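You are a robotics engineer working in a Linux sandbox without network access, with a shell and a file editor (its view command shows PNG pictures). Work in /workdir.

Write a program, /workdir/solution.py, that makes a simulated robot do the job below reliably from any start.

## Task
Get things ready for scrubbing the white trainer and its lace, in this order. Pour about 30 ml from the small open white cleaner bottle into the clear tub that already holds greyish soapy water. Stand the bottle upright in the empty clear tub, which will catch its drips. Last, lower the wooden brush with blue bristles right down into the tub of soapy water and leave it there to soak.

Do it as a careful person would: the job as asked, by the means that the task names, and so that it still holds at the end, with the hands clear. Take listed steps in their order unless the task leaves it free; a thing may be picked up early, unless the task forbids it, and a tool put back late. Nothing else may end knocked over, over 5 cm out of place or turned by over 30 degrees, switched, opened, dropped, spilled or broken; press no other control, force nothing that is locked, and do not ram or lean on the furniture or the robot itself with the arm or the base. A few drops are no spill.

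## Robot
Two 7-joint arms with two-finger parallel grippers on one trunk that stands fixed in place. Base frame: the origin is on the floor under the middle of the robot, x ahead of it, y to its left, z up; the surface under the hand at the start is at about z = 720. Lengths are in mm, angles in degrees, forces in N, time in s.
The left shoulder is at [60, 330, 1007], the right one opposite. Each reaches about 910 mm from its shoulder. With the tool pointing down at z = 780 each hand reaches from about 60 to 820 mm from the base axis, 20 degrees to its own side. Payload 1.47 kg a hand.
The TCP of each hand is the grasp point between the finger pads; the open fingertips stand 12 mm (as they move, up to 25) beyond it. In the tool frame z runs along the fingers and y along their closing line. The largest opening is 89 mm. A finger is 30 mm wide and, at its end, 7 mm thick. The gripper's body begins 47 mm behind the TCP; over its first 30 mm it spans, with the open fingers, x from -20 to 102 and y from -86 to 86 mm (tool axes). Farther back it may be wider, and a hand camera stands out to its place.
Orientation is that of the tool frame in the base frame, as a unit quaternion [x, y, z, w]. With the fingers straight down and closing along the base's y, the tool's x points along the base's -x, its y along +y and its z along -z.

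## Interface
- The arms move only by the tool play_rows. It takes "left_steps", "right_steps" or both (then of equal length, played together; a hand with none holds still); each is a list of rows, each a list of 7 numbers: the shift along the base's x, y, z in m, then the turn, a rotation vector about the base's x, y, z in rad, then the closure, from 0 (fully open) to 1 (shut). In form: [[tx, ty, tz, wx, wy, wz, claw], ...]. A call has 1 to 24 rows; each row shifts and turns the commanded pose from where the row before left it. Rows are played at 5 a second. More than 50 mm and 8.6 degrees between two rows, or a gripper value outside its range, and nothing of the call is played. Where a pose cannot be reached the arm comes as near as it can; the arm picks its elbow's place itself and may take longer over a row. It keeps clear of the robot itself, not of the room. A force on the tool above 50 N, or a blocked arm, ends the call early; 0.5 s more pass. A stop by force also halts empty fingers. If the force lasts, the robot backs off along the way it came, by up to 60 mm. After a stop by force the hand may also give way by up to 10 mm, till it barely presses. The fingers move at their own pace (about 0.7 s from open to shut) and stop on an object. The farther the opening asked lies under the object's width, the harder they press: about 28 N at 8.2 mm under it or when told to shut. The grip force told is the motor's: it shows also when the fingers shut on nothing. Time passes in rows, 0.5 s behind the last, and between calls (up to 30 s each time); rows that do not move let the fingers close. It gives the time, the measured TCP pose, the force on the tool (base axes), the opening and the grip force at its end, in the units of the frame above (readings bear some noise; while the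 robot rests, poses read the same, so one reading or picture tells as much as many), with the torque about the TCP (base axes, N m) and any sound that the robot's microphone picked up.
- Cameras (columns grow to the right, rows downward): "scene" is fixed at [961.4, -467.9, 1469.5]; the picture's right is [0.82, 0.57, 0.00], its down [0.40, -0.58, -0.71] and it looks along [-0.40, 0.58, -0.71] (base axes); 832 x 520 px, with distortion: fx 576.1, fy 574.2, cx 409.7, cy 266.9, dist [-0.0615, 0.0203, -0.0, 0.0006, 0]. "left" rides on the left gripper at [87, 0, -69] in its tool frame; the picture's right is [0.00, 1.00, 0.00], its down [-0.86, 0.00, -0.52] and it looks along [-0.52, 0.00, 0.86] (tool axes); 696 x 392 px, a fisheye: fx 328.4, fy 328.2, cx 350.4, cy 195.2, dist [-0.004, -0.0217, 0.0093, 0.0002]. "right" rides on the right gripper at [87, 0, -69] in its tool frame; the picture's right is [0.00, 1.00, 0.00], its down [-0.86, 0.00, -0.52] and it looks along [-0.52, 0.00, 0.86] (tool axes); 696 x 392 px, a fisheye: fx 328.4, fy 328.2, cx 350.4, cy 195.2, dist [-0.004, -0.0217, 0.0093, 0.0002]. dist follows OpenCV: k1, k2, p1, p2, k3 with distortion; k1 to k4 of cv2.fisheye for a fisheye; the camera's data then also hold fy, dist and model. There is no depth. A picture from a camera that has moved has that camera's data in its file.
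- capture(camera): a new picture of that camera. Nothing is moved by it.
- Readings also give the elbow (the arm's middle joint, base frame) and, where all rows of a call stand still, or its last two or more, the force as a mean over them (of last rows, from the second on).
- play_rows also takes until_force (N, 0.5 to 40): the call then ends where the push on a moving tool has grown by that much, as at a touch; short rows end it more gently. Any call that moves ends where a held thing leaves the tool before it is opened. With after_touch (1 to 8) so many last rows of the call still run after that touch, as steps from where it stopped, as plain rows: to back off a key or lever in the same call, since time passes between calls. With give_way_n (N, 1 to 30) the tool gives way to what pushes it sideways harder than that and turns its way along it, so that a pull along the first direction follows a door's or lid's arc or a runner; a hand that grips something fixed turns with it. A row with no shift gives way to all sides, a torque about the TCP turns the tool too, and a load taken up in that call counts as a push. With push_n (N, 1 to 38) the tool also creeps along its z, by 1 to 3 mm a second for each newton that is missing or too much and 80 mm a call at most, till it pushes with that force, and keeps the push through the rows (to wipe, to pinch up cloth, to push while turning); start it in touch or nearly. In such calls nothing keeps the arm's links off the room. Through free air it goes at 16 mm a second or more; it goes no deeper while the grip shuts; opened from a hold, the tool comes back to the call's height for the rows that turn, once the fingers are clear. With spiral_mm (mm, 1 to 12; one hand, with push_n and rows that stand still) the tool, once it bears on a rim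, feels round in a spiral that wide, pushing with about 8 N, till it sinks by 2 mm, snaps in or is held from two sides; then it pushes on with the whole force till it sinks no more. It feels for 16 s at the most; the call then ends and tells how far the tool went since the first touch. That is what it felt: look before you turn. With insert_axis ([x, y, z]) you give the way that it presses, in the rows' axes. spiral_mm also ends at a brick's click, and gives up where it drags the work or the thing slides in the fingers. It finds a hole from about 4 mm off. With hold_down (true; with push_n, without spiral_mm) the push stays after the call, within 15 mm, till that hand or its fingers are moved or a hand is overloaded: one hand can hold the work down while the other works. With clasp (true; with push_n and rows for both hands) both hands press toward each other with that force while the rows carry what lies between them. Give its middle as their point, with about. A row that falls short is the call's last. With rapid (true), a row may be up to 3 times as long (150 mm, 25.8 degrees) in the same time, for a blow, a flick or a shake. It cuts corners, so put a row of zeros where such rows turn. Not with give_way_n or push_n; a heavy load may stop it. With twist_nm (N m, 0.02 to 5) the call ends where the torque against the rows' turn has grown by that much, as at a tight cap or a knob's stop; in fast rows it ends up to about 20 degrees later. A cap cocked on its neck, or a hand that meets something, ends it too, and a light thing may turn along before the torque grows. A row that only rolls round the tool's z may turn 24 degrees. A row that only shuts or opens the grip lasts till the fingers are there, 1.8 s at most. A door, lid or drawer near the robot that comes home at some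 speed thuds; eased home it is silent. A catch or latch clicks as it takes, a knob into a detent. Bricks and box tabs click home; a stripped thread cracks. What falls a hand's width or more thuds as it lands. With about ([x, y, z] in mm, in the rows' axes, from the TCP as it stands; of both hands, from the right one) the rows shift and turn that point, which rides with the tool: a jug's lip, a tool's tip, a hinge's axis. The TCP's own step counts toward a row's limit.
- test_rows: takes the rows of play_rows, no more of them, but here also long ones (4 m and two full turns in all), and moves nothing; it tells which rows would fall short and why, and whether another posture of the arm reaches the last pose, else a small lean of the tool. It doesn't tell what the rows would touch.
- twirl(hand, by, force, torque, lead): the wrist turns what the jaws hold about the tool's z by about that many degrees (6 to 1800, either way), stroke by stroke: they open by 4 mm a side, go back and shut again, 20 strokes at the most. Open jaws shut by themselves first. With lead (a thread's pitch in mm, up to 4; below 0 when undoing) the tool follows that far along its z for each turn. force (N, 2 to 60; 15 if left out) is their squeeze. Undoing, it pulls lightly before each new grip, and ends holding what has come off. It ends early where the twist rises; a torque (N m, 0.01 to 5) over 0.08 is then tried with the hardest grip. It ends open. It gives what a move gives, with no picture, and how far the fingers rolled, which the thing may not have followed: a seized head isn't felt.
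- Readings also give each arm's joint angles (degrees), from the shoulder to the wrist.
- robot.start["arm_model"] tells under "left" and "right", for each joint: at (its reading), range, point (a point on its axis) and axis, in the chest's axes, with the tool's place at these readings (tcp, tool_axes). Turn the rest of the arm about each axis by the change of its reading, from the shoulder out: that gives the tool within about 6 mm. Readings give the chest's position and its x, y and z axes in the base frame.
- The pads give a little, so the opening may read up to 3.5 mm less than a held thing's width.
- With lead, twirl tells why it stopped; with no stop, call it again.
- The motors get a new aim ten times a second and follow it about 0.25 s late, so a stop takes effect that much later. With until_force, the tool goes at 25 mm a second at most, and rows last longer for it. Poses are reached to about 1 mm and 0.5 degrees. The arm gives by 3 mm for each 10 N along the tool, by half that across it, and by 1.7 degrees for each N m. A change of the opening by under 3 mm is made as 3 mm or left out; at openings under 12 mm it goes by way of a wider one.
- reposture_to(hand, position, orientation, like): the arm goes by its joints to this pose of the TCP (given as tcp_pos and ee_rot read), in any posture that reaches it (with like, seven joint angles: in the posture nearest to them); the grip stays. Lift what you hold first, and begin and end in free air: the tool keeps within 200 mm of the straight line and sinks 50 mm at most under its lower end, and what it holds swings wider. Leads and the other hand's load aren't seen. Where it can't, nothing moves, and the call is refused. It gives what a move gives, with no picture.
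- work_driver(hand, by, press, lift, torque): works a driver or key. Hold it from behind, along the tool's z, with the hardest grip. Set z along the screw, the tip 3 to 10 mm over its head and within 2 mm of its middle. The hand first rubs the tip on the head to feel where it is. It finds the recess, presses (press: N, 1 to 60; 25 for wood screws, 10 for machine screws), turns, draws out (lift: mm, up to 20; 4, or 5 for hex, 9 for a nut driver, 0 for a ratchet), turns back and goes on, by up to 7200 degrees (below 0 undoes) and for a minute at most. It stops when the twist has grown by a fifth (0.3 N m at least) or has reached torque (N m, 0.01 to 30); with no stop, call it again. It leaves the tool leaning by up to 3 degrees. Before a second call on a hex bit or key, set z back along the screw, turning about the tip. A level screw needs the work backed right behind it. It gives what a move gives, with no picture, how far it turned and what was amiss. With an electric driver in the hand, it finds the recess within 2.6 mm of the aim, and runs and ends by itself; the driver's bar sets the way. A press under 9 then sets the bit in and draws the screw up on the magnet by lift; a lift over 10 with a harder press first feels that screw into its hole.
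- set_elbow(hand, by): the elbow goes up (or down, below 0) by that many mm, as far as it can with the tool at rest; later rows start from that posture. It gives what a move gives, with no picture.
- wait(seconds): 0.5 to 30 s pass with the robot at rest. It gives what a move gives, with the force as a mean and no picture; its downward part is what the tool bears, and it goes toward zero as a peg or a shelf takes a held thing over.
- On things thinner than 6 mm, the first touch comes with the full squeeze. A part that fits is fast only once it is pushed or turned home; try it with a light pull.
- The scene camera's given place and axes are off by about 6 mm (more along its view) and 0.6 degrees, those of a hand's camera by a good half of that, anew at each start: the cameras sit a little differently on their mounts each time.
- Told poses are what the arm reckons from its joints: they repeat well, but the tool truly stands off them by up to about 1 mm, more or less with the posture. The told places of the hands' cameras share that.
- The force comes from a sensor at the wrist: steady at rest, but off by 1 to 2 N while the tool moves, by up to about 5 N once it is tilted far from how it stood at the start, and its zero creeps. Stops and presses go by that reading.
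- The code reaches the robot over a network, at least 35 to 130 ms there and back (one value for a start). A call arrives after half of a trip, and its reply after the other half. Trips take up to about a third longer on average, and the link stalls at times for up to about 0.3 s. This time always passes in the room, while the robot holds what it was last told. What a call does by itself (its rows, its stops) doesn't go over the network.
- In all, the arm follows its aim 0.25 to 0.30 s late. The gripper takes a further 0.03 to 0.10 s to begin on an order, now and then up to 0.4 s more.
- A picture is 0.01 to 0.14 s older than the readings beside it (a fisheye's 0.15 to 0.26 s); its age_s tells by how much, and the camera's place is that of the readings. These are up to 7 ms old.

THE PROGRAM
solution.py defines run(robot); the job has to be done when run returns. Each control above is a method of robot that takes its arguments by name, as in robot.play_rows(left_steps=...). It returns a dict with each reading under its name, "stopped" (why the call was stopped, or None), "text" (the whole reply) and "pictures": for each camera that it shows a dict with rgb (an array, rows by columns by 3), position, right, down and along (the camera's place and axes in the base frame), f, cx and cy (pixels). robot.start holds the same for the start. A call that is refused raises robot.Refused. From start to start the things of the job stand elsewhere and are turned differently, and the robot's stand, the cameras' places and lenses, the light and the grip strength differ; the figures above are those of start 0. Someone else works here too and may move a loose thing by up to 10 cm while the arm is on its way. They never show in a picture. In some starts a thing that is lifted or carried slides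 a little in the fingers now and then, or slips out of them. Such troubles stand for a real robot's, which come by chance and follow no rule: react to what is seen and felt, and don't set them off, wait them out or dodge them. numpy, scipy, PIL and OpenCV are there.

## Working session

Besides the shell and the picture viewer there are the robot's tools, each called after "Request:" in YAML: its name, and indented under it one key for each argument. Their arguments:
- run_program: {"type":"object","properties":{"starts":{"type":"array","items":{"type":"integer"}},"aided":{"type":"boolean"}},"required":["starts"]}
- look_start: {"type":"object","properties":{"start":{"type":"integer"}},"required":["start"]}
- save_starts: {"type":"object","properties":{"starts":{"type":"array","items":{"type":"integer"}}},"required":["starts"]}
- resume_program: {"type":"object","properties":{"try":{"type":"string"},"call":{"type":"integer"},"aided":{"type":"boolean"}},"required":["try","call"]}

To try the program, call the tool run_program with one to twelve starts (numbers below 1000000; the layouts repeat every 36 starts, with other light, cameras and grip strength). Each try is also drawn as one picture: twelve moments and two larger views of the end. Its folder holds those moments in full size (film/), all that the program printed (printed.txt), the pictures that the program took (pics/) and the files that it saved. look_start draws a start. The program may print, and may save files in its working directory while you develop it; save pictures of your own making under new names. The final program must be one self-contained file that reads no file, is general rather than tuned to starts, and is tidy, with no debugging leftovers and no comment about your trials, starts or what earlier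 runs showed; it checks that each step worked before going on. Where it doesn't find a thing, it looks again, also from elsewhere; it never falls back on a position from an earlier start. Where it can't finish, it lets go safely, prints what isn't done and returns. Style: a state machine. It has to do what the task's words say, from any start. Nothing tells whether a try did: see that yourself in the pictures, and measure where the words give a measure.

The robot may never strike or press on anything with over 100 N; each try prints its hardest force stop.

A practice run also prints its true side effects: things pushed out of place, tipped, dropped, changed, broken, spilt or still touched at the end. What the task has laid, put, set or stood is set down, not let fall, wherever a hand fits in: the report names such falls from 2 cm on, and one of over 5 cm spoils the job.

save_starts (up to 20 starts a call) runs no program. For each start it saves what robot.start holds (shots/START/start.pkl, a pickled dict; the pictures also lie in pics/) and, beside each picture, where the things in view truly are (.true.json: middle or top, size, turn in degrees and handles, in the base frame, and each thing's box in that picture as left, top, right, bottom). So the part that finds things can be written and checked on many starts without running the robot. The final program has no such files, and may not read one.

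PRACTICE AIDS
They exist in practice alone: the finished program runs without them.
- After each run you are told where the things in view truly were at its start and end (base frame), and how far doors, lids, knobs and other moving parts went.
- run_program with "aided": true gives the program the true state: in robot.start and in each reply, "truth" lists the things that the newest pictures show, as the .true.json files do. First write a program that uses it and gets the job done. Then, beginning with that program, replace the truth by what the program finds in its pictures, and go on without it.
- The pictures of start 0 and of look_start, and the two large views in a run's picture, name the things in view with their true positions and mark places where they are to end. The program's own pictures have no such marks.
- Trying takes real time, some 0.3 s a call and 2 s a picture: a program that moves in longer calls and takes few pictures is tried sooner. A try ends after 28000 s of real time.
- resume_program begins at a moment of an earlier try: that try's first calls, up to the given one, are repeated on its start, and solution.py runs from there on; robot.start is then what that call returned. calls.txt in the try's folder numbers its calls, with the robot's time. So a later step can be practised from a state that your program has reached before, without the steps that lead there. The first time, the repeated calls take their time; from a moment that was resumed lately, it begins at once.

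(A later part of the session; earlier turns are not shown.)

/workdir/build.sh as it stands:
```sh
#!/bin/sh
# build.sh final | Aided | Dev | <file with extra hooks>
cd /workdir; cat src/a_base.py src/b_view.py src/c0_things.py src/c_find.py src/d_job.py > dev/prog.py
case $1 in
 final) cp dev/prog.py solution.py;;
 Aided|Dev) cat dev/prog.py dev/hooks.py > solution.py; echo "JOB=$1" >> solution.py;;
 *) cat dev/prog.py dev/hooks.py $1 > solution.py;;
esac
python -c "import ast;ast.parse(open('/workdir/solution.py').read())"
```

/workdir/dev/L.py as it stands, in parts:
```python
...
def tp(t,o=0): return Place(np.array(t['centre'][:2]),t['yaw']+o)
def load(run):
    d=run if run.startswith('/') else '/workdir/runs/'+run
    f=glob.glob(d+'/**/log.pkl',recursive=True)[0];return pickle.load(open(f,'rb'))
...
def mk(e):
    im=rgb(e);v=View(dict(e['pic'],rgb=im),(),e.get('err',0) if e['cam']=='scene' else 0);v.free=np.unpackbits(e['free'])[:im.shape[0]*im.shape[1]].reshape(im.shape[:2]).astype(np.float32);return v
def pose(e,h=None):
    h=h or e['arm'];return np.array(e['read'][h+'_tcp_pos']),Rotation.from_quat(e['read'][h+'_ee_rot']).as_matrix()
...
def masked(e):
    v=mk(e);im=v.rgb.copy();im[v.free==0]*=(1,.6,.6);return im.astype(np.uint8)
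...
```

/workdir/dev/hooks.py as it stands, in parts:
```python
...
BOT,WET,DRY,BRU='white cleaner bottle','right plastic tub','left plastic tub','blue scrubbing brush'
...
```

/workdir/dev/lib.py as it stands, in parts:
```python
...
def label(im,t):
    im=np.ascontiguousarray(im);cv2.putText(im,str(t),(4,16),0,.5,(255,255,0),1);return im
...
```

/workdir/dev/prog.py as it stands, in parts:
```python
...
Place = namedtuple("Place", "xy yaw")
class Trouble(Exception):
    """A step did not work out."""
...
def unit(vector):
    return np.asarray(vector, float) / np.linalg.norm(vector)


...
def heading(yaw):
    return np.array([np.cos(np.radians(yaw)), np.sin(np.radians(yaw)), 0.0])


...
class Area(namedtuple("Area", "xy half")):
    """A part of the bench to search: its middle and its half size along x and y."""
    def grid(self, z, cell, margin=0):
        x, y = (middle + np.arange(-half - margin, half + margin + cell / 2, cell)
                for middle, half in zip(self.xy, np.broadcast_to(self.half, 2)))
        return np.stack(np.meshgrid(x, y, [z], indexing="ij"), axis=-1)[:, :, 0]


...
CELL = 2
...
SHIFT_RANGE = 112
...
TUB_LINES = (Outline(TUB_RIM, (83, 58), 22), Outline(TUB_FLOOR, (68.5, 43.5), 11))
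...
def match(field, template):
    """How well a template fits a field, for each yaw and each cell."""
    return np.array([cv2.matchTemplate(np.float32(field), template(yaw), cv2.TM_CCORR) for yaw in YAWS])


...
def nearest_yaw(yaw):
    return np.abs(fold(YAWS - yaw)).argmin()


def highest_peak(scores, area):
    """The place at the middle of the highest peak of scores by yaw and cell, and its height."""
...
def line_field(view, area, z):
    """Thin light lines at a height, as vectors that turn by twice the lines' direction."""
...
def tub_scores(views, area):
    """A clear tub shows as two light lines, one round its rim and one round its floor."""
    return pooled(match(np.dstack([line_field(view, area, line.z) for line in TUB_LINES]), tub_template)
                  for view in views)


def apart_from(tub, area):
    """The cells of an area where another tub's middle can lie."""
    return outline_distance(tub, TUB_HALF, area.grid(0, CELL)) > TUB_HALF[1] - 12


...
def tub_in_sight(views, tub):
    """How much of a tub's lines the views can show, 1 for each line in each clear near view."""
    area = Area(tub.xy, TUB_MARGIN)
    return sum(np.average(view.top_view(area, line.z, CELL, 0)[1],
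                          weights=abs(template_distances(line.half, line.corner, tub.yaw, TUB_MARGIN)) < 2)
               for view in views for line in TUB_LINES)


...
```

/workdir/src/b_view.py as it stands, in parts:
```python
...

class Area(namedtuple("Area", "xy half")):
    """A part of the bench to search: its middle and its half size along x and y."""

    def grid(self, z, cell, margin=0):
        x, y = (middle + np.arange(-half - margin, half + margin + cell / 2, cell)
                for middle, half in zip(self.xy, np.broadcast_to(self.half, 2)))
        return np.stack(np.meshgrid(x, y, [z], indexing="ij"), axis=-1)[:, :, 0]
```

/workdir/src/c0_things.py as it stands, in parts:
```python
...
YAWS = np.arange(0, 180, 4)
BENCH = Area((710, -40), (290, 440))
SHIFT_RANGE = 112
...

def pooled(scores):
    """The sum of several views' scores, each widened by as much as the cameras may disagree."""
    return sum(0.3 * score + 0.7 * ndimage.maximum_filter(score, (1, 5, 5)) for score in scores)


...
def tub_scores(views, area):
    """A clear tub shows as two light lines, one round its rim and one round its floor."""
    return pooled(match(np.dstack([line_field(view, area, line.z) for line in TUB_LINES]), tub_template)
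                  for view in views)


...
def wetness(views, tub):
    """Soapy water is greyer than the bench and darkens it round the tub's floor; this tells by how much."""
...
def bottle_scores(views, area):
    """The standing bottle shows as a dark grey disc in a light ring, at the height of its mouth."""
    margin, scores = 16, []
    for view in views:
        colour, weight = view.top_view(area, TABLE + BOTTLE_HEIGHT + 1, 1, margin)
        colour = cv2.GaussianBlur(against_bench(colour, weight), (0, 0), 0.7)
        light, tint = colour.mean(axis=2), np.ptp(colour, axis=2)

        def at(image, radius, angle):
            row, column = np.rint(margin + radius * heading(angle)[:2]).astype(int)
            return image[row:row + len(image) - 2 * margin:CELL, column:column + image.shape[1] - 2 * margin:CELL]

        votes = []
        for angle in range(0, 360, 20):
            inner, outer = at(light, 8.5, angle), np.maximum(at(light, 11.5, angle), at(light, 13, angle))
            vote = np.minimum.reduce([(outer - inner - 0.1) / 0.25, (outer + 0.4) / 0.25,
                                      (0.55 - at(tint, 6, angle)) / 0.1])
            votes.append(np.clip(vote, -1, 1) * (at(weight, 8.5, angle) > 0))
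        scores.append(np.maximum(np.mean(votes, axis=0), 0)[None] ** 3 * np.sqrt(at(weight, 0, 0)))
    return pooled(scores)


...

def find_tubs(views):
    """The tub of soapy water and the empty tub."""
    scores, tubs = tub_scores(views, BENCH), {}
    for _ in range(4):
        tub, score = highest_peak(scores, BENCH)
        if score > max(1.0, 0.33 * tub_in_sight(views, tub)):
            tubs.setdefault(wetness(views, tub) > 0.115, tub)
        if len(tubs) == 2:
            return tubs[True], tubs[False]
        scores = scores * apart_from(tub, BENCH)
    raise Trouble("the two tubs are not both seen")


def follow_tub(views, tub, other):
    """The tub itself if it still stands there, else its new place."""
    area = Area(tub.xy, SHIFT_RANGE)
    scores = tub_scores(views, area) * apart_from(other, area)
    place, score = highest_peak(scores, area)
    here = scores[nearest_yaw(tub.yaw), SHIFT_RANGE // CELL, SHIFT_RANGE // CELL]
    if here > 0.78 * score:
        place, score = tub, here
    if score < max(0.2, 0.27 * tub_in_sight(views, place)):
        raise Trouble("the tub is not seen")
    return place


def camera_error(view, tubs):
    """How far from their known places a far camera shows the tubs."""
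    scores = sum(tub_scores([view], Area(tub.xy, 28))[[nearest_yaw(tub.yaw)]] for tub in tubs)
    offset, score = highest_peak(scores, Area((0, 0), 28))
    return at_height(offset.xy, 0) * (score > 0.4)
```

View /workdir/view/a.png

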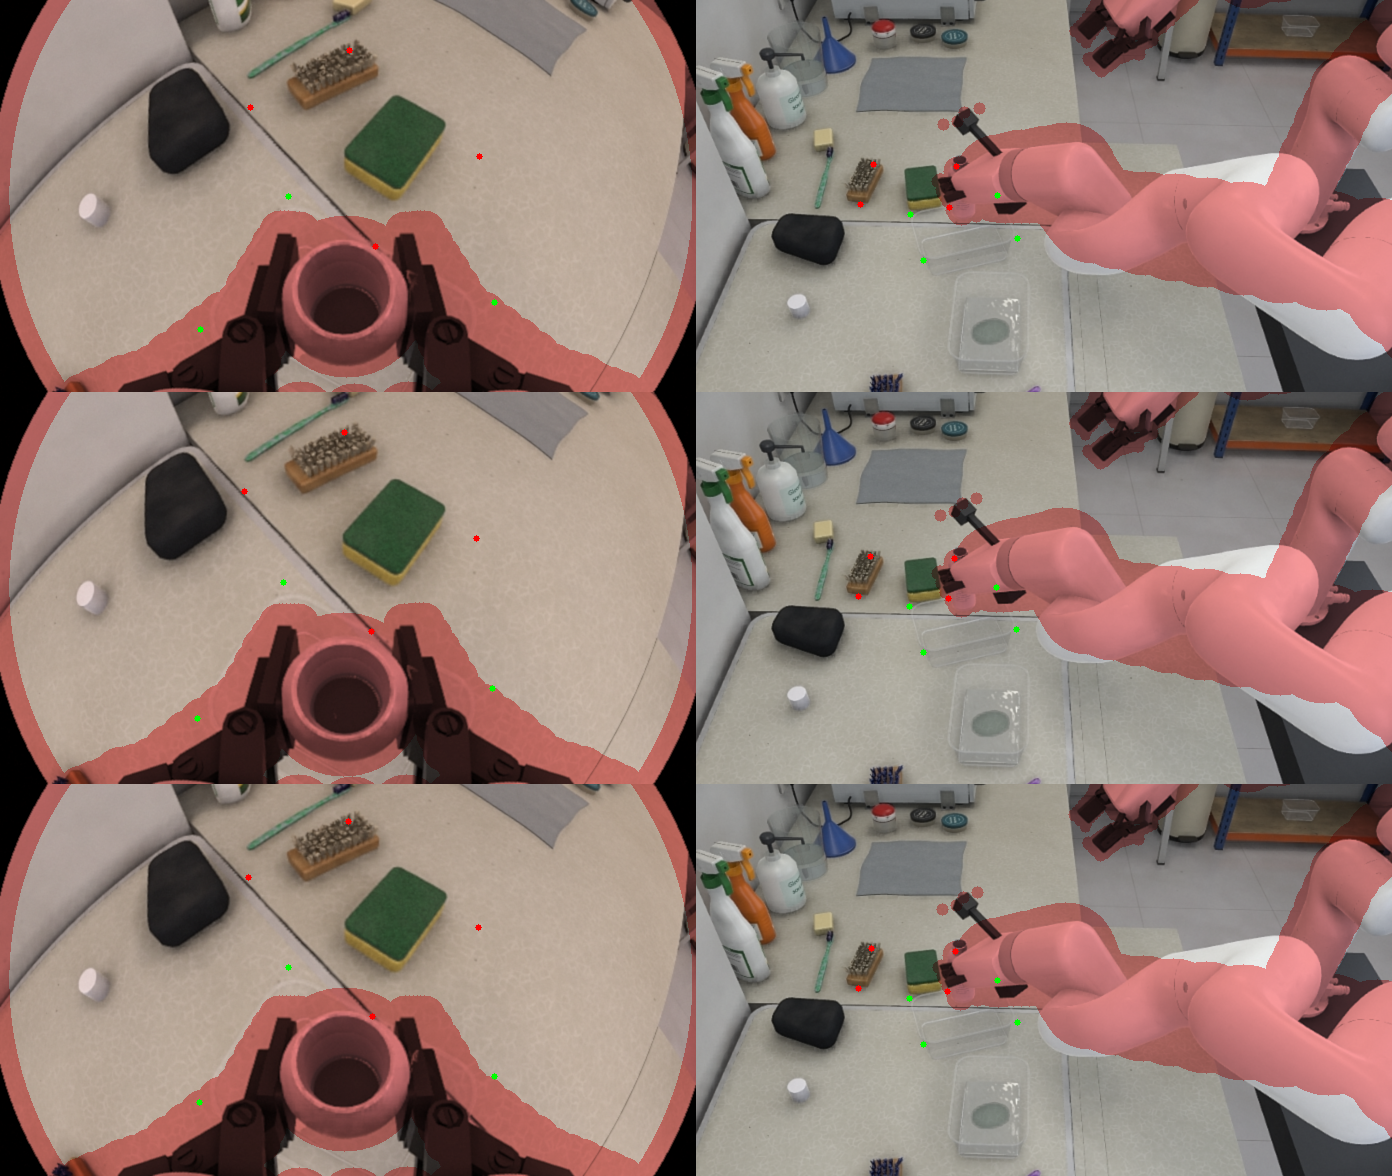

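```bash
cd /workdir/dev && cat > t_ft.py <<'E'
from L import *
out=[]
for d in sorted(glob.glob('/workdir/runs/'+sys.argv[1])):
    try: log,moves,doses=load(d)
    except Exception: continue
    for i,e in enumerate(log[:-1]):
        if e['cam']=='scene' or log[i+1]['cam']!='scene' or 'survey' in e['stack'] or e['belief'][2] is None: continue
        st=[s for s in e['stack'] if s in('pour','stand_bottle','soak_brush')]
        if not st: continue
        k=3 if st[0]=='stand_bottle' else 2
        vs=[mk(e),mk(log[i+1])]
        tub=Place(*e['belief'][k]);other=Place(*e['belief'][5-k]);t=tp(e['truth'][DRY if k==3 else WET],90)
        if np.linalg.norm(t.xy-tub.xy)>15: continue
        area=Area(tub.xy,SHIFT_RANGE)
        sc=tub_scores(vs,area)*apart_from(other,area)
        cells=area.grid(0,CELL)[...,:2];dist=np.linalg.norm(cells-tub.xy,axis=-1)
        here=sc[nearest_yaw(tub.yaw),56,56]
        pl,s=highest_peak(sc*(dist>22),area)
        pl2,s2=highest_peak(sc*(dist>22)*(dist<112),area)
        out.append((d[-11:],i,st[0],'over' if 'look_over' in e['stack'] else 'here',e['held'] is not None,here,tub_in_sight(vs,tub),s,tub_in_sight(vs,pl),np.linalg.norm(pl.xy-tub.xy),s2,tub_in_sight(vs,pl2),np.linalg.norm(pl2.xy-tub.xy)))
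pickle.dump(out,open(sys.argv[2],'wb'))
E
(python t_ft.py '016*' /tmp/ft1.pkl & python t_ft.py '01[78]*' /tmp/ft2.pkl; wait); python - <<'E'
import pickle,numpy as np
o=pickle.load(open('/tmp/ft1.pkl','rb'))+pickle.load(open('/tmp/ft2.pkl','rb'))
print(len(o))
import collections
g=collections.defaultdict(list)
for r in o: g[r[2:5]].append(r[5:])
for k,v in g.items():
    v=np.array(v);q=lambda x:np.round(np.percentile(x,[0,10,50,90,100]),2)
    print(k,len(v));print('  here',q(v[:,0]),'sight',q(v[:,1]),'ratio',q(v[:,0]/v[:,1]));print('  false',q(v[:,2]),'ratio',q(v[:,2]/v[:,3]),'f/h',q(v[:,2]/v[:,0]));print('  false in circle',q(v[:,5]),'ratio',q(v[:,5]/v[:,6]),'f/h',q(v[:,5]/v[:,0]))
E
```

```text
81
('pour', 'here', True) 14
  here [0.8  0.93 1.08 1.19 1.39] sight [1.17 1.26 1.45 1.72 1.85] ratio [0.58 0.66 0.74 0.78 0.84]
  false [0.69 0.71 0.82 0.9  1.06] ratio [0.43 0.46 0.5  0.54 0.6 ] f/h [0.67 0.68 0.75 0.87 1.03]
  false in circle [0.69 0.71 0.82 0.9  1.06] ratio [0.43 0.46 0.5  0.54 0.6 ] f/h [0.67 0.68 0.75 0.87 1.03]
('stand_bottle', 'here', True) 15
  here [0.39 0.44 0.78 0.95 1.08] sight [0.68 0.76 1.07 1.34 1.44] ratio [0.52 0.58 0.69 0.78 0.8 ]
  false [0.37 0.44 0.55 0.62 0.65] ratio [0.21 0.24 0.33 0.38 0.43] f/h [0.52 0.59 0.7  1.36 1.49]
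  false in circle [0.34 0.34 0.51 0.61 0.62] ratio [0.21 0.21 0.29 0.38 0.43] f/h [0.52 0.59 0.7  0.84 0.91]
('stand_bottle', 'here', False) 13
  here [0.83 0.86 1.23 1.41 1.52] sight [1.35 1.47 1.75 1.9  2.02] ratio [0.58 0.58 0.69 0.76 0.79]
  false [0.59 0.65 0.77 0.85 0.97] ratio [0.3  0.33 0.36 0.45 0.48] f/h [0.54 0.6  0.64 0.82 0.87]
  false in circle [0.59 0.65 0.77 0.85 0.97] ratio [0.3  0.33 0.36 0.45 0.48] f/h [0.54 0.6  0.64 0.79 0.84]
('soak_brush', 'here', False) 39
  here [0.96 1.03 1.3  1.61 1.68] sight [1.91 1.97 2.21 2.62 2.75] ratio [0.47 0.48 0.57 0.65 0.67]
  false [0.71 0.76 0.91 1.15 1.33] ratio [0.29 0.32 0.39 0.47 0.48] f/h [0.6  0.65 0.73 0.83 0.93]
  false in circle [0.71 0.76 0.91 1.15 1.33] ratio [0.29 0.32 0.39 0.47 0.48] f/h [0.6  0.65 0.73 0.83 0.93]
```

```bash
cd /workdir/dev && cat > t_ft.py <<'E'
from L import *
out=[];rng=np.random.default_rng(1)
def ev(vs,tub,other):
    area=Area(tub.xy,SHIFT_RANGE)
    sc=tub_scores(vs,area)*apart_from(other,area)
    cells=area.grid(0,CELL)[...,:2];dist=np.linalg.norm(cells-tub.xy,axis=-1)
    pl,s=highest_peak(sc*(dist<SHIFT_RANGE),area)
    return sc[nearest_yaw(tub.yaw),56,56],tub_in_sight(vs,tub),s,tub_in_sight(vs,pl),pl
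for d in sorted(glob.glob('/workdir/runs/'+sys.argv[1])):
    try: log,moves,doses=load(d)
    except Exception: continue
    for i,e in enumerate(log[:-1]):
        if e['cam']=='scene' or log[i+1]['cam']!='scene' or 'survey' in e['stack'] or e['belief'][2] is None: continue
        st=[s for s in e['stack'] if s in('pour','stand_bottle','soak_brush','bring_bottle_to')]
        if not st: continue
        p,R=pose(e);aim=p[:2]+140*unit(R[:2,2])
        k={'stand_bottle':3,'bring_bottle_to':min((2,3),key=lambda k:np.linalg.norm(e['belief'][k][0]-aim))}.get(st[0],2)
        vs=[mk(e),mk(log[i+1])]
        tub=Place(*e['belief'][k]);other=Place(*e['belief'][5-k]);t=tp(e['truth'][DRY if k==3 else WET],90)
        if np.linalg.norm(t.xy-tub.xy)>15: continue
        for m in (0,1,2):
            off=rng.uniform(15,100)*heading(rng.uniform(0,360))[:2] if m else np.zeros(2)
            b=Place(tub.xy+off,tub.yaw+(rng.uniform(-15,15) if m==2 else 0))
            a=ev(vs,b,other)
            out.append((d[-11:],i,st[0]+str(k),np.linalg.norm(off),*a[:4],np.linalg.norm(a[4].xy-t.xy)))
pickle.dump(out,open(sys.argv[2],'wb'))
E
(python t_ft.py '016*' /tmp/ft1.pkl & python t_ft.py '01[78]*' /tmp/ft2.pkl; wait); cat > t_ft2.py <<'E'
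import pickle,numpy as np,collections,glob
o=sum((pickle.load(open(f,'rb')) for f in glob.glob('/tmp/ft?.pkl')),[])
g=collections.defaultdict(list)
for r in o: g[r[2],r[3]>0].append(r[3:])
q=lambda x:np.round(np.percentile(x,[0,10,50,90,100]),2)
for k,v in sorted(g.items()):
    off,h,sh,s,ss,err=np.array(v).T
    fh,ft=(h+.1)/(sh+.2),s/(ss+.2)
    mv=(h<.78*s)&(ft>np.maximum(.38,1.0*fh));ns=~mv&(fh<.33)
    print(k,len(v),'fh',q(fh),'ft',q(ft),'| moved',mv.sum(),'wrong',(mv&(err>10)).sum(),'notseen',ns.sum(),'stay',(~mv&~ns).sum(),np.round(off[~mv&~ns&(off>0)]))
E
python t_ft2.py
```

```text
('bring_bottle_to2', np.False_) 33 fh [0.5  0.54 0.61 0.68 0.74] ft [0.46 0.51 0.57 0.64 0.7 ] | moved 0 wrong 0 notseen 0 stay 33 []
('bring_bottle_to2', np.True_) 66 fh [-0.05  0.02  0.13  0.28  0.36] ft [0.46 0.51 0.57 0.64 0.71] | moved 66 wrong 0 notseen 0 stay 0 []
('bring_bottle_to3', np.False_) 16 fh [0.49 0.52 0.62 0.71 0.75] ft [0.47 0.48 0.59 0.68 0.71] | moved 0 wrong 0 notseen 0 stay 16 []
('bring_bottle_to3', np.True_) 32 fh [-0.05  0.    0.08  0.21  0.32] ft [0.47 0.48 0.59 0.7  0.71] | moved 32 wrong 0 notseen 0 stay 0 []
('pour2', np.False_) 14 fh [0.57 0.64 0.72 0.74 0.79] ft [0.57 0.59 0.65 0.69 0.69] | moved 0 wrong 0 notseen 0 stay 14 []
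('pour2', np.True_) 28 fh [-0.03  0.02  0.11  0.27  0.36] ft [0.57 0.59 0.66 0.69 0.69] | moved 28 wrong 0 notseen 0 stay 0 []
('soak_brush2', np.False_) 39 fh [0.47 0.48 0.57 0.64 0.66] ft [0.43 0.47 0.54 0.62 0.64] | moved 0 wrong 0 notseen 0 stay 39 []
('soak_brush2', np.True_) 78 fh [-0.05  0.02  0.1   0.22  0.38] ft [0.43 0.47 0.54 0.62 0.64] | moved 78 wrong 0 notseen 0 stay 0 []
('stand_bottle3', np.False_) 28 fh [0.52 0.57 0.67 0.74 0.77] ft [0.45 0.48 0.6  0.68 0.72] | moved 0 wrong 0 notseen 0 stay 28 []
('stand_bottle3', np.True_) 56 fh [-0.08  0.03  0.13  0.27  0.45] ft [0.27 0.48 0.6  0.68 0.72] | moved 53 wrong 0 notseen 3 stay 0 []/workdir/dev/prog.py:49: RuntimeWarning: invalid value encountered in divide
  return np.asarray(vector, float) / np.linalg.norm(vector)
```

```bash
cd /workdir/dev && python - <<'E'
import re
p='/workdir/src/c0_things.py';s=open(p).read()
a=s.index('def follow_tub');b=s.index('def camera_error')
s=s[:a]+'''def follow_tub(views, tub, other):
    """The tub itself if it still stands there, else its new place. A score counts by how much of a tub is in sight."""
    area = Area(tub.xy, SHIFT_RANGE)
    within_range = np.linalg.norm(area.grid(0, CELL)[..., :2] - tub.xy, axis=-1) < SHIFT_RANGE
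    scores = tub_scores(views, area) * apart_from(other, area) * within_range
    place, score = highest_peak(scores, area)
    old_score = scores[nearest_yaw(tub.yaw), SHIFT_RANGE // CELL, SHIFT_RANGE // CELL]
    fit, old_fit = score / (tub_in_sight(views, place) + 0.2), (old_score + 0.1) / (tub_in_sight(views, tub) + 0.2)
    if old_score < 0.78 * score and fit > max(0.38, old_fit):
        return place
    if old_fit < 0.33:
        raise Trouble("the tub is not seen")
    return tub


'''+s[b:]
open(p,'w').write(s)
E
../build.sh Dev; cat > t_sv.py <<'E'
from L import *
for d in sorted(glob.glob('/workdir/runs/'+sys.argv[1])):
    try: log,moves,doses=load(d)
    except Exception: continue
    idx=[i for i,e in enumerate(log) if 'survey' in e['stack']]
    for j in range(0,len(idx)-6,7):
        es=[log[i] for i in idx[j:j+7]];vs=[mk(e) for e in es if e['cam']!='scene']
        sc=tub_scores(vs,BENCH);T=es[-1]['truth'];s=d[-11:]+' '
        for _ in range(3):
            tub,score=highest_peak(sc,BENCH);sc=sc*apart_from(tub,BENCH)
            n='W' if np.linalg.norm(tp(T[WET]).xy-tub.xy)<15 else 'D' if np.linalg.norm(tp(T[DRY]).xy-tub.xy)<15 else '-'
            s+='| %s %.2f r%.2f w%.3f '%(n,score,score/tub_in_sight(vs,tub),wetness(vs,tub))
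        print(s)
E
(python t_sv.py '016*' >/tmp/a & python t_sv.py '018*' > /tmp/b; wait; cat /tmp/a /tmp/b)
```

```text
016_start50 | D 4.28 r0.70 w0.047 | W 3.54 r0.72 w0.234 | - 1.40 r0.25 w-0.214 
016_start51 | W 3.53 r0.62 w0.229 | D 3.43 r0.63 w0.056 | - 1.30 r0.23 w-0.019 
016_start51 | D 4.12 r0.64 w0.043 | W 2.75 r0.60 w0.218 | - 1.40 r0.25 w-0.329 
016_start52 | D 3.51 r0.53 w0.052 | W 2.69 r0.61 w0.166 | - 1.37 r0.29 w-0.033 
016_start53 | D 4.15 r0.65 w0.041 | W 3.19 r0.69 w0.219 | - 1.31 r0.26 w-0.147 
016_start53 | D 3.35 r0.61 w0.045 | W 2.92 r0.67 w0.224 | - 1.29 r0.22 w-0.037 
016_start53 | D 3.24 r0.58 w0.068 | W 2.78 r0.61 w0.175 | - 1.26 r0.22 w-0.021 
016_start53 | D 3.67 r0.60 w0.058 | W 2.79 r0.62 w0.167 | - 1.09 r0.19 w-0.614 
016_start54 | D 4.03 r0.64 w0.042 | W 3.22 r0.70 w0.219 | - 1.35 r0.27 w-0.140 
016_start55 | D 3.94 r0.61 w0.051 | W 3.12 r0.67 w0.226 | - 1.32 r0.26 w-0.185 
016_start55 | D 3.26 r0.56 w0.074 | W 2.83 r0.61 w0.199 | - 1.35 r0.21 w-0.022 
016_start55 | D 3.69 r0.60 w0.081 | W 2.81 r0.62 w0.190 | - 1.32 r0.23 w-0.014 
018_start56 | D 3.38 r0.55 w0.043 | W 2.65 r0.62 w0.182 | - 1.23 r0.27 w-0.023 
018_start57 | W 3.50 r0.68 w0.184 | D 3.47 r0.54 w0.053 | - 1.11 r0.21 w-0.366 
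018_start58 | D 4.13 r0.64 w0.042 | W 3.68 r0.69 w0.208 | - 1.28 r0.25 w-0.115 
018_start58 | W 3.11 r0.61 w0.170 | D 3.04 r0.57 w0.079 | - 1.12 r0.27 w-0.002 
018_start59 | D 4.02 r0.62 w0.036 | W 3.22 r0.69 w0.241 | - 1.42 r0.27 w-0.228 
018_start60 | D 3.54 r0.61 w0.051 | W 3.46 r0.69 w0.237 | - 1.25 r0.21 w-0.004 
018_start61 | D 4.07 r0.61 w0.052 | W 2.79 r0.60 w0.224 | - 1.26 r0.22 w-0.014 
018_start61 | D 3.29 r0.57 w0.058 | W 2.76 r0.60 w0.234 | - 1.45 r0.23 w-0.022 
018_start62 | W 3.03 r0.58 w0.181 | D 2.16 r0.37 w0.052 | - 1.17 r0.24 w-0.014 
018_start62 | W 2.93 r0.49 w0.151 | D 1.58 r0.32 w0.045 | - 1.19 r0.18 w-0.023 
018_start62 | D 2.70 r0.41 w0.045 | W 2.23 r0.45 w0.125 | - 1.31 r0.29 w-0.021 
018_start62 | W 2.47 r0.48 w0.133 | D 2.19 r0.38 w0.051 | - 1.14 r0.23 w-0.018 
```

```bash
cd /workdir/dev && python - <<'E'
from L import *
log,moves,doses=load('018_start62')
idx=[i for i,e in enumerate(log) if 'survey' in e['stack']]
es=[log[i] for i in idx[:7] if log[i]['cam']!='scene']
t=tp(es[-1]['truth'][DRY],90);area=Area(t.xy,28)
ims=[]
for e in es:
    v=mk(e);s=tub_scores([v],area)[nearest_yaw(t.yaw)].max();sg=tub_in_sight([v],t)
    ims.append(label(masked(e),'%.2f/%.2f'%(s,sg)))
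cv2.imwrite('/workdir/view/a.png',np.vstack([np.hstack(ims[i:i+2]) for i in range(0,6,2)])[...,::-1])
E
```

```text
(no output)
```

View /workdir/view/a.png

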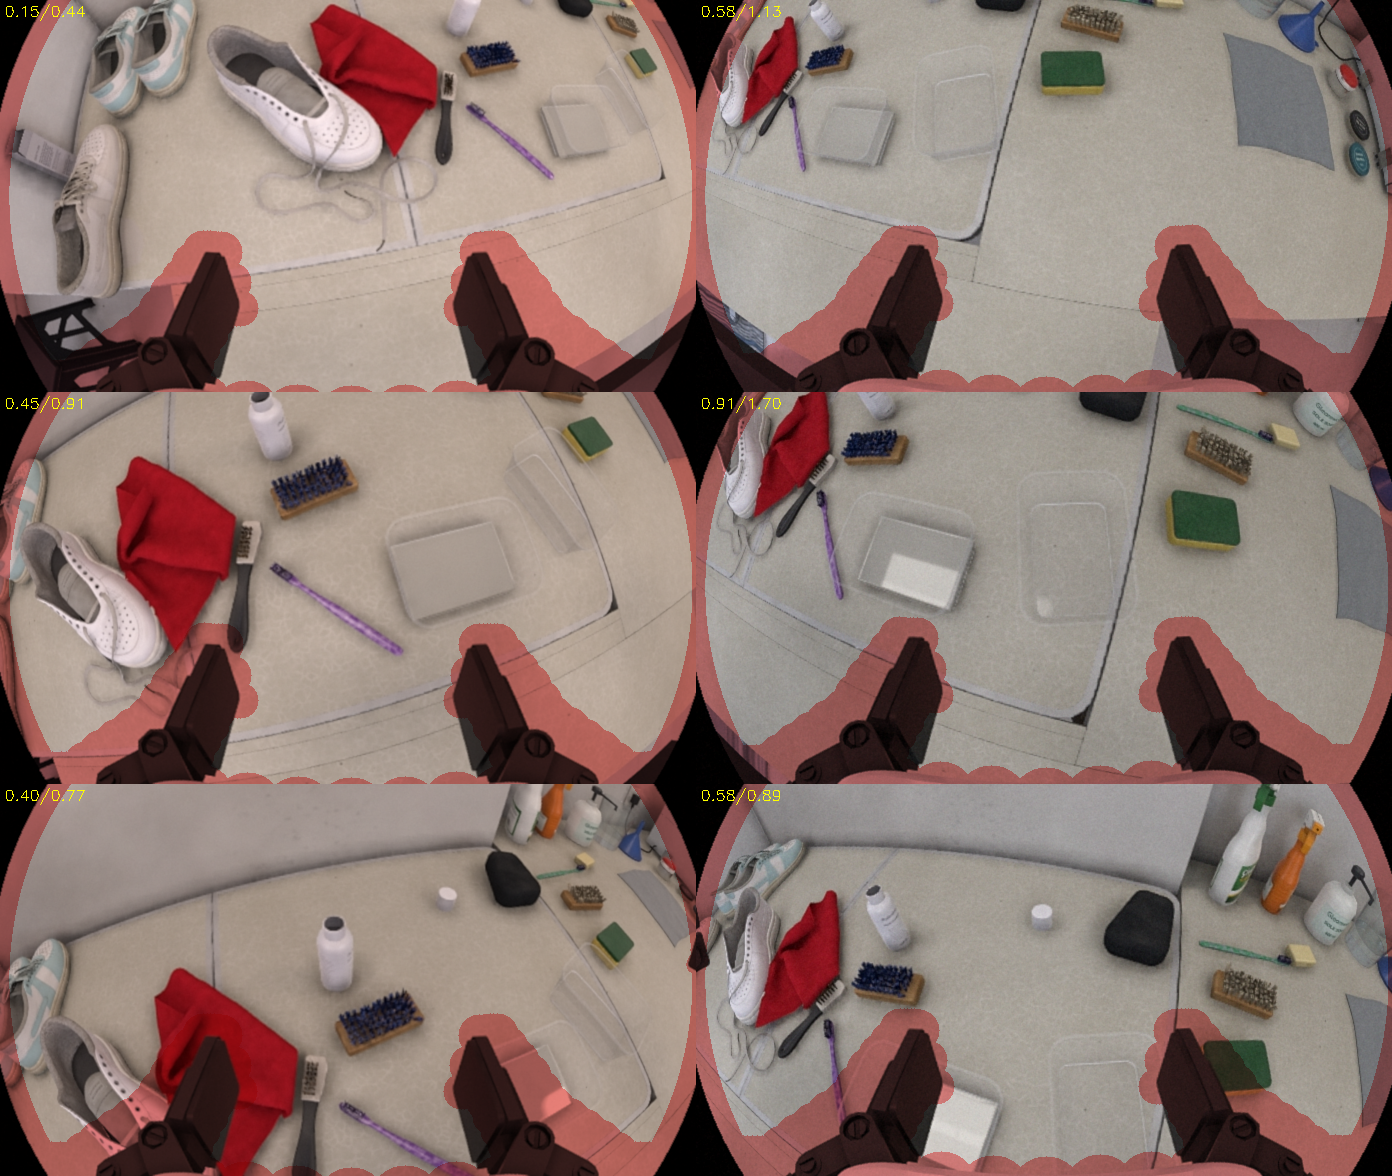

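```bash
cd /workdir/dev && cat > t_sv2.py <<'E'
from L import *
for d in sorted(glob.glob('/workdir/runs/'+sys.argv[1])):
    try: log,moves,doses=load(d)
    except Exception: continue
    idx=[i for i,e in enumerate(log) if 'survey' in e['stack']]
    es=[log[i] for i in idx[:7] if log[i]['cam']!='scene']
    for n in (WET,DRY):
        t=tp(es[-1]['truth'][n],90);area=Area(t.xy,28);s=d[-11:]+n[:5]
        for e in es:
            v=mk(e);p,sc=highest_peak(tub_scores([v],area),area)
            s+=' %s(%3.0f,%3.0f)'%(e['cam'][0],*(p.xy-t.xy)) if sc>.3 else ' %s(   ,   )'%e['cam'][0]
        print(s)
E
python t_sv2.py '01[68]*'
```

```text
016_start50right l(  5,  0) r(  0,  2) l(  2,  0) r( -0,  3) l(   ,   ) r(   ,   )
016_start50left  l(  4,  3) r( -0,  3) l(  3,  1) r(  0,  2) l(  4,  1) r( -0,  1)
016_start51right l(  3, -4) r( -4,  8) l(  2, -4) r( -4,  8) l(  2, -5) r( -8,  9)
016_start51left  l(  2, -1) r( -4,  7) l(  2, -2) r( -4,  6) l(  2, -3) r( -6,  5)
016_start52right l( -4,  8) r(   ,   ) l( -2,  3) r( -4,  2) l(   ,   ) r(   ,   )
016_start52left  l(   ,   ) r( -8, -0) l( -6,  6) r( -5,  1) l( -2, 10) r( -4,  1)
016_start53right l(  2,  3) r(  4, -5) l(  2, -0) r(  4, -2) l(   ,   ) r(   ,   )
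016_start53left  l(   ,   ) r(  2, -3) l(  0,  3) r(  4, -1) l(  2,  3) r(  4, -1)
016_start54right l(  1,  4) r(  5, -1) l(  1,  1) r(  4,  2) l(   ,   ) r(   ,   )
016_start54left  l(  0,  6) r(  4,  0) l(  1,  5) r(  4, -0) l(  3,  5) r(  5, -1)
016_start55right l(  2, -4) r(  6,  0) l( -1, -4) r(  4,  2) l(   ,   ) r(   ,   )
016_start55left  l(   ,   ) r(  6, -1) l( -1, -3) r(  5, -2) l(  0, -4) r(  3, -5)
018_start56right l(   ,   ) r(  3, -4) l(  1, -0) r(  4, -2) l(   ,   ) r(  7, -0)
018_start56left  l(   ,   ) r(  3, -2) l(  1,  1) r(  5, -1) l(  0,  2) r(  8, -3)
018_start57right l( -2, 11) r(  2, -4) l( -0,  4) r(  1, -2) l(   ,   ) r(  2, -0)
018_start57left  l(   ,   ) r( -0, -3) l( -2,  8) r(  0, -1) l(  1, 10) r( -0, -2)
018_start58right l(  3,  6) r(  3,  1) l(  4,  2) r(  1,  5) l(  3,  4) r(   ,   )
018_start58left  l(   ,   ) r(  1,  3) l(  3,  4) r(  1,  4) l(  6,  8) r(  2,  4)
018_start59right l(  7,  1) r(  3,  5) l(  6, -0) r(  2,  6) l(   ,   ) r(   ,   )
018_start59left  l(   ,   ) r(  3,  6) l(  6,  1) r(  3,  5) l(  5,  2) r(  4,  4)
018_start60right l( -4,  8) r( -3,  7) l( -3,  3) r( -5,  5) l( -1, 14) r(   ,   )
018_start60left  l( -7, 16) r( -2,  6) l( -4,  8) r( -3,  3) l( -1, 10) r( -5,  1)
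018_start61right l(  4, -2) r( -2,  9) l(  3, -6) r( -3, 10) l(   ,   ) r(   ,   )
018_start61left  l(   ,   ) r( -1,  7) l(  1, -2) r( -1,  6) l(  3, -2) r( -3,  5)
018_start62right l(  5, 12) r(  1, -9) l(  4,  5) r(  1, -4) l(   ,   ) r(-21,-24)
018_start62left  l(   ,   ) r( -3, -9) l(  2, 11) r( -1, -3) l(  6, 11) r(  2, -3)
```

```bash
cd /workdir/dev && cat > t_sv.py <<'E'
from L import *
import prog
pools={'a':lambda s:0.3*s+0.7*ndimage.maximum_filter(s,(1,5,5)),
 'b':lambda s:sum(ndimage.maximum_filter(s,(1,k,k)) for k in (1,5,9))/3,
 'c':lambda s:sum(ndimage.maximum_filter(s,(1,k,k)) for k in (1,5,9,13))/4,
 'd':lambda s:0.2*s+0.8*ndimage.maximum_filter(s,(1,11,11))}
for d in sorted(glob.glob('/workdir/runs/'+sys.argv[1])):
    try: log,moves,doses=load(d)
    except Exception: continue
    idx=[i for i,e in enumerate(log) if 'survey' in e['stack']]
    for j in range(0,len(idx)-6,7):
        es=[log[i] for i in idx[j:j+7]];vs=[mk(e) for e in es if e['cam']!='scene']
        raw=[match(np.dstack([line_field(view, BENCH, line.z) for line in TUB_LINES]), tub_template) for view in vs]
        T=es[-1]['truth'];s=d[-7:]+' '
        for k,f in pools.items():
            sc=sum(map(f,raw));s+='| '
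            for _ in range(3):
                tub,score=highest_peak(sc,BENCH);sc=sc*apart_from(tub,BENCH)
                e=min(np.linalg.norm(tp(T[n]).xy-tub.xy) for n in(WET,DRY))
                s+='%2.0f(%s) '%(100*score/tub_in_sight(vs,tub),'%.0f'%e if e<20 else '-')
        print(s)
E
(python t_sv.py '016*' >/tmp/a & python t_sv.py '018*' > /tmp/b; wait; cat /tmp/a /tmp/b)
```

```text
start50 | 70(2) 72(2) 25(-) | 70(2) 72(2) 25(-) | 70(2) 72(2) 25(-) | 71(2) 72(2) 25(-) 
start51 | 62(0) 63(3) 23(-) | 63(1) 62(3) 23(-) | 66(1) 64(3) 23(-) | 69(1) 66(3) 23(-) 
start51 | 64(2) 60(1) 25(-) | 64(2) 61(1) 25(-) | 66(2) 64(1) 26(-) | 68(3) 66(1) 26(-) 
start52 | 53(6) 61(4) 29(-) | 54(6) 61(4) 29(-) | 55(6) 61(4) 30(-) | 57(7) 61(5) 31(-) 
start53 | 65(2) 69(3) 26(-) | 64(2) 69(3) 26(-) | 65(2) 69(3) 27(-) | 66(2) 70(3) 28(-) 
start53 | 61(2) 67(3) 22(-) | 61(2) 67(3) 22(-) | 62(2) 68(3) 23(-) | 63(2) 68(3) 24(-) 
start53 | 58(2) 61(2) 22(-) | 58(2) 61(2) 23(-) | 59(1) 62(2) 23(-) | 60(1) 62(2) 23(-) 
start53 | 60(2) 62(2) 19(-) | 60(2) 62(2) 20(-) | 61(2) 62(2) 21(-) | 62(2) 63(2) 22(-) 
start54 | 64(4) 70(3) 27(-) | 63(4) 70(3) 27(-) | 64(4) 70(3) 28(-) | 65(4) 70(3) 29(-) 
start55 | 61(4) 67(3) 26(-) | 61(4) 67(3) 26(-) | 62(4) 67(3) 26(-) | 62(4) 68(3) 27(-) 
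start55 | 56(4) 61(2) 21(-) | 56(4) 61(2) 21(-) | 56(4) 61(2) 22(-) | 56(4) 62(2) 23(-) 
start55 | 60(3) 62(2) 23(-) | 60(3) 62(2) 23(-) | 60(3) 62(2) 23(-) | 61(3) 63(1) 23(-) 
start56 | 55(4) 62(3) 27(-) | 55(4) 61(3) 27(-) | 55(4) 62(3) 27(-) | 56(4) 62(3) 28(-) 
start57 | 68(2) 54(1) 21(-) | 55(1) 68(2) 21(-) | 58(1) 69(2) 24(-) | 62(4) 70(3) 26(-) 
start58 | 64(6) 69(5) 25(-) | 64(6) 69(5) 25(-) | 65(6) 69(5) 26(-) | 65(6) 69(5) 28(-) 
start58 | 61(5) 57(6) 27(-) | 61(5) 57(6) 27(-) | 61(5) 58(6) 29(-) | 61(5) 58(6) 30(-) 
start59 | 62(6) 69(5) 27(-) | 62(6) 69(5) 27(-) | 62(6) 69(5) 28(-) | 62(5) 70(5) 28(-) 
start60 | 61(7) 69(6) 21(-) | 62(7) 69(6) 21(-) | 63(7) 69(6) 22(-) | 65(8) 70(7) 23(-) 
start61 | 61(4) 60(1) 22(-) | 61(5) 61(1) 22(-) | 62(5) 63(1) 26(-) | 63(4) 65(1) 28(-) 
start61 | 57(5) 60(1) 23(-) | 57(5) 60(2) 24(-) | 57(5) 63(2) 24(-) | 57(4) 65(2) 24(-) 
start62 | 58(3) 37(2) 24(-) | 58(3) 38(1) 25(-) | 60(3) 41(1) 26(-) | 61(3) 46(2) 27(-) 
start62 | 49(3) 32(6) 18(-) | 49(3) 34(5) 19(-) | 50(3) 37(4) 19(-) | 51(2) 42(4) 20(-) 
start62 | 41(2) 45(2) 29(-) | 43(2) 46(2) 30(-) | 46(1) 47(2) 31(-) | 50(2) 49(2) 33(-) 
start62 | 48(3) 38(1) 23(-) | 48(3) 39(1) 24(-) | 49(3) 42(2) 25(-) | 46(3) 50(2) 26(-) 
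```

```bash
cd /workdir/dev && python - <<'E'
p='/workdir/src/b_view.py';s=open(p).read()
s=s.replace('''class Area(namedtuple("Area", "xy half")):
    """A part of the bench to search: its middle and its half size along x and y."""''','''class Area(namedtuple("Area", "xy half slack", defaults=[4])):
    """A part of the bench to search: its middle, its half size along x and y, and how far a view of it may be off."""''')
open(p,'w').write(s)
p='/workdir/src/c0_things.py';s=open(p).read()
s=s.replace("BENCH = Area((710, -40), (290, 440))","BENCH = Area((710, -40), (290, 440), slack=10)")
s=s.replace('''def pooled(scores):
    """The sum of several views' scores, each widened by as much as the cameras may disagree."""
    return sum(0.3 * score + 0.7 * ndimage.maximum_filter(score, (1, 5, 5)) for score in scores)''','''def pooled(area, scores):
    """The sum of several views' scores, each widened by as much as the view may be off."""
    width = 2 * area.slack // CELL + 1
    return sum(0.25 * score + 0.75 * ndimage.maximum_filter(score, (1, width, width)) for score in scores)''')
s=s.replace('''    return pooled(match(np.dstack([line_field(view, area, line.z) for line in TUB_LINES]), tub_template)
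                  for view in views)''','''    fields = (np.dstack([line_field(view, area, line.z) for line in TUB_LINES]) for view in views)
    return pooled(area, (match(field, tub_template) for field in fields))''')
s=s.replace("    return pooled(scores)\n","    return pooled(area, scores)\n")
a=s.index('def find_tubs');b=s.index('def follow_tub')
s=s[:a]+'''def find_tubs(views):
    """The tub of soapy water and the empty tub."""
    scores, tubs = tub_scores(views, BENCH), []
    for _ in range(4):
        tub, score = highest_peak(scores, BENCH)
        if score > max(1.0, 0.36 * tub_in_sight(views, tub)):
            tubs.append((wetness(views, tub), tub))
        if len(tubs) == 2:
            dry, wet = sorted(tubs, key=lambda found: found[0])
            if wet[0] < max(0.08, dry[0] + 0.04):
                raise Trouble("the soapy tub is not told from the empty one")
            return wet[1], dry[1]
        scores = scores * apart_from(tub, BENCH)
    raise Trouble("the two tubs are not both seen")


'''+s[b:]
open(p,'w').write(s)
E
../build.sh Dev; cat > t_sv3.py <<'E'
from L import *
for d in sorted(glob.glob('/workdir/runs/'+sys.argv[1])):
    try: log,moves,doses=load(d)
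    except Exception: continue
    idx=[i for i,e in enumerate(log) if 'survey' in e['stack']]
    for j in range(0,len(idx)-6,7):
        es=[log[i] for i in idx[j:j+7]];vs=[mk(e) for e in es if e['cam']!='scene']
        T=es[-1]['truth'];s=d[-7:]+' ';cells=BENCH.grid(0,CELL)[...,:2]
        for n,f in((BOT,bottle_scores),(BRU,brush_scores)):
            sc=f(vs,BENCH);p,a=highest_peak(sc,BENCH);q,b=highest_peak(sc*(np.linalg.norm(cells-p.xy,axis=-1)>90),BENCH)
            s+='| %.2f(%.0f) %.2f '%(a,np.linalg.norm(p.xy-tp(T[n]).xy),b)
            if n==BOT: s+='near %.2f'%highest_peak(f(vs,Area(p.xy,112)),Area(p.xy,112))[1]
        w,dd=find_tubs(vs);s+='| %.0f %.0f w %.2f %.2f'%(np.linalg.norm(w.xy-tp(T[WET]).xy),np.linalg.norm(dd.xy-tp(T[DRY]).xy),wetness(vs,w),wetness(vs,dd))
        print(s)
E
(python t_sv3.py '016*' >/tmp/a & python t_sv3.py '018*' > /tmp/b; wait; cat /tmp/a /tmp/b)
```

```text
start50 | 1.79(2) 0.12 near 1.75| 1.41(1) 0.05 | 2 2 w 0.23 0.05
start51 | 0.91(2) 0.15 near 0.62| 0.85(3) 0.10 | 1 3 w 0.23 0.05
start51 | 0.99(2) 0.23 near 0.80| 0.97(3) 0.07 | 1 3 w 0.22 0.05
start52 | 3.24(9) 0.13 near 2.58| 0.89(9) 0.09 | 4 6 w 0.17 0.05
start53 | 3.09(0) 0.10 near 2.73| 1.49(2) 0.08 | 3 2 w 0.22 0.04
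start53 | 3.23(1) 0.08 near 2.56| 1.60(2) 0.08 | 3 2 w 0.22 0.05
start53 | 3.46(3) 0.08 near 3.52| 1.25(2) 0.07 | 2 1 w 0.17 0.07
start53 | 4.05(4) 0.11 near 4.19| 1.47(1) 0.08 | 2 2 w 0.17 0.06
start54 | 1.14(4) 0.11 near 0.89| 1.41(2) 0.07 | 3 4 w 0.22 0.04
start55 | 1.13(1) 0.11 near 0.78| 1.19(3) 0.09 | 3 4 w 0.23 0.05
start55 | 3.45(5) 0.09 near 2.82| 1.31(3) 0.09 | 2 4 w 0.20 0.07
start55 | 3.04(2) 0.08 near 2.59| 0.83(3) 0.09 | 1 3 w 0.19 0.08
start56 | 1.37(3) 0.18 near 1.59| 1.31(1) 0.05 | 3 4 w 0.18 0.04
start57 | 3.21(3) 0.13 near 1.88| 1.27(5) 0.05 | 3 2 w 0.18 0.05
start58 | 2.34(5) 0.07 near 2.31| 1.01(5) 0.09 | 5 5 w 0.21 0.04
start58 | 3.39(4) 0.10 near 3.47| 1.33(5) 0.08 | 5 6 w 0.17 0.08
start59 | 1.29(5) 0.15 near 1.29| 1.07(3) 0.06 | 5 5 w 0.24 0.04
start60 | 1.37(11) 0.16 near 1.27| 1.37(9) 0.04 | 7 8 w 0.23 0.05
start61 | 1.06(2) 0.15 near 0.68| 1.10(2) 0.08 | 1 4 w 0.22 0.05
start61 | 1.12(1) 0.16 near 0.81| 1.16(1) 0.09 | 2 4 w 0.23 0.06
start62 | 1.25(8) 0.12 near 1.03| 1.23(1) 0.08 | 3 3 w 0.18 0.04
start62 | 1.14(6) 0.15 near 0.82| 1.00(1) 0.07 | 2 4 w 0.15 0.04
start62 | 1.54(11) 0.15 near 1.52| 1.10(1) 0.08 | 2 1 w 0.13 0.04
start62 | 1.63(8) 0.13 near 1.49| 1.22(1) 0.08 | 2 3 w 0.13 0.04
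```

```bash
cd /workdir; ./build.sh Dev
```

```text
(no output)
```

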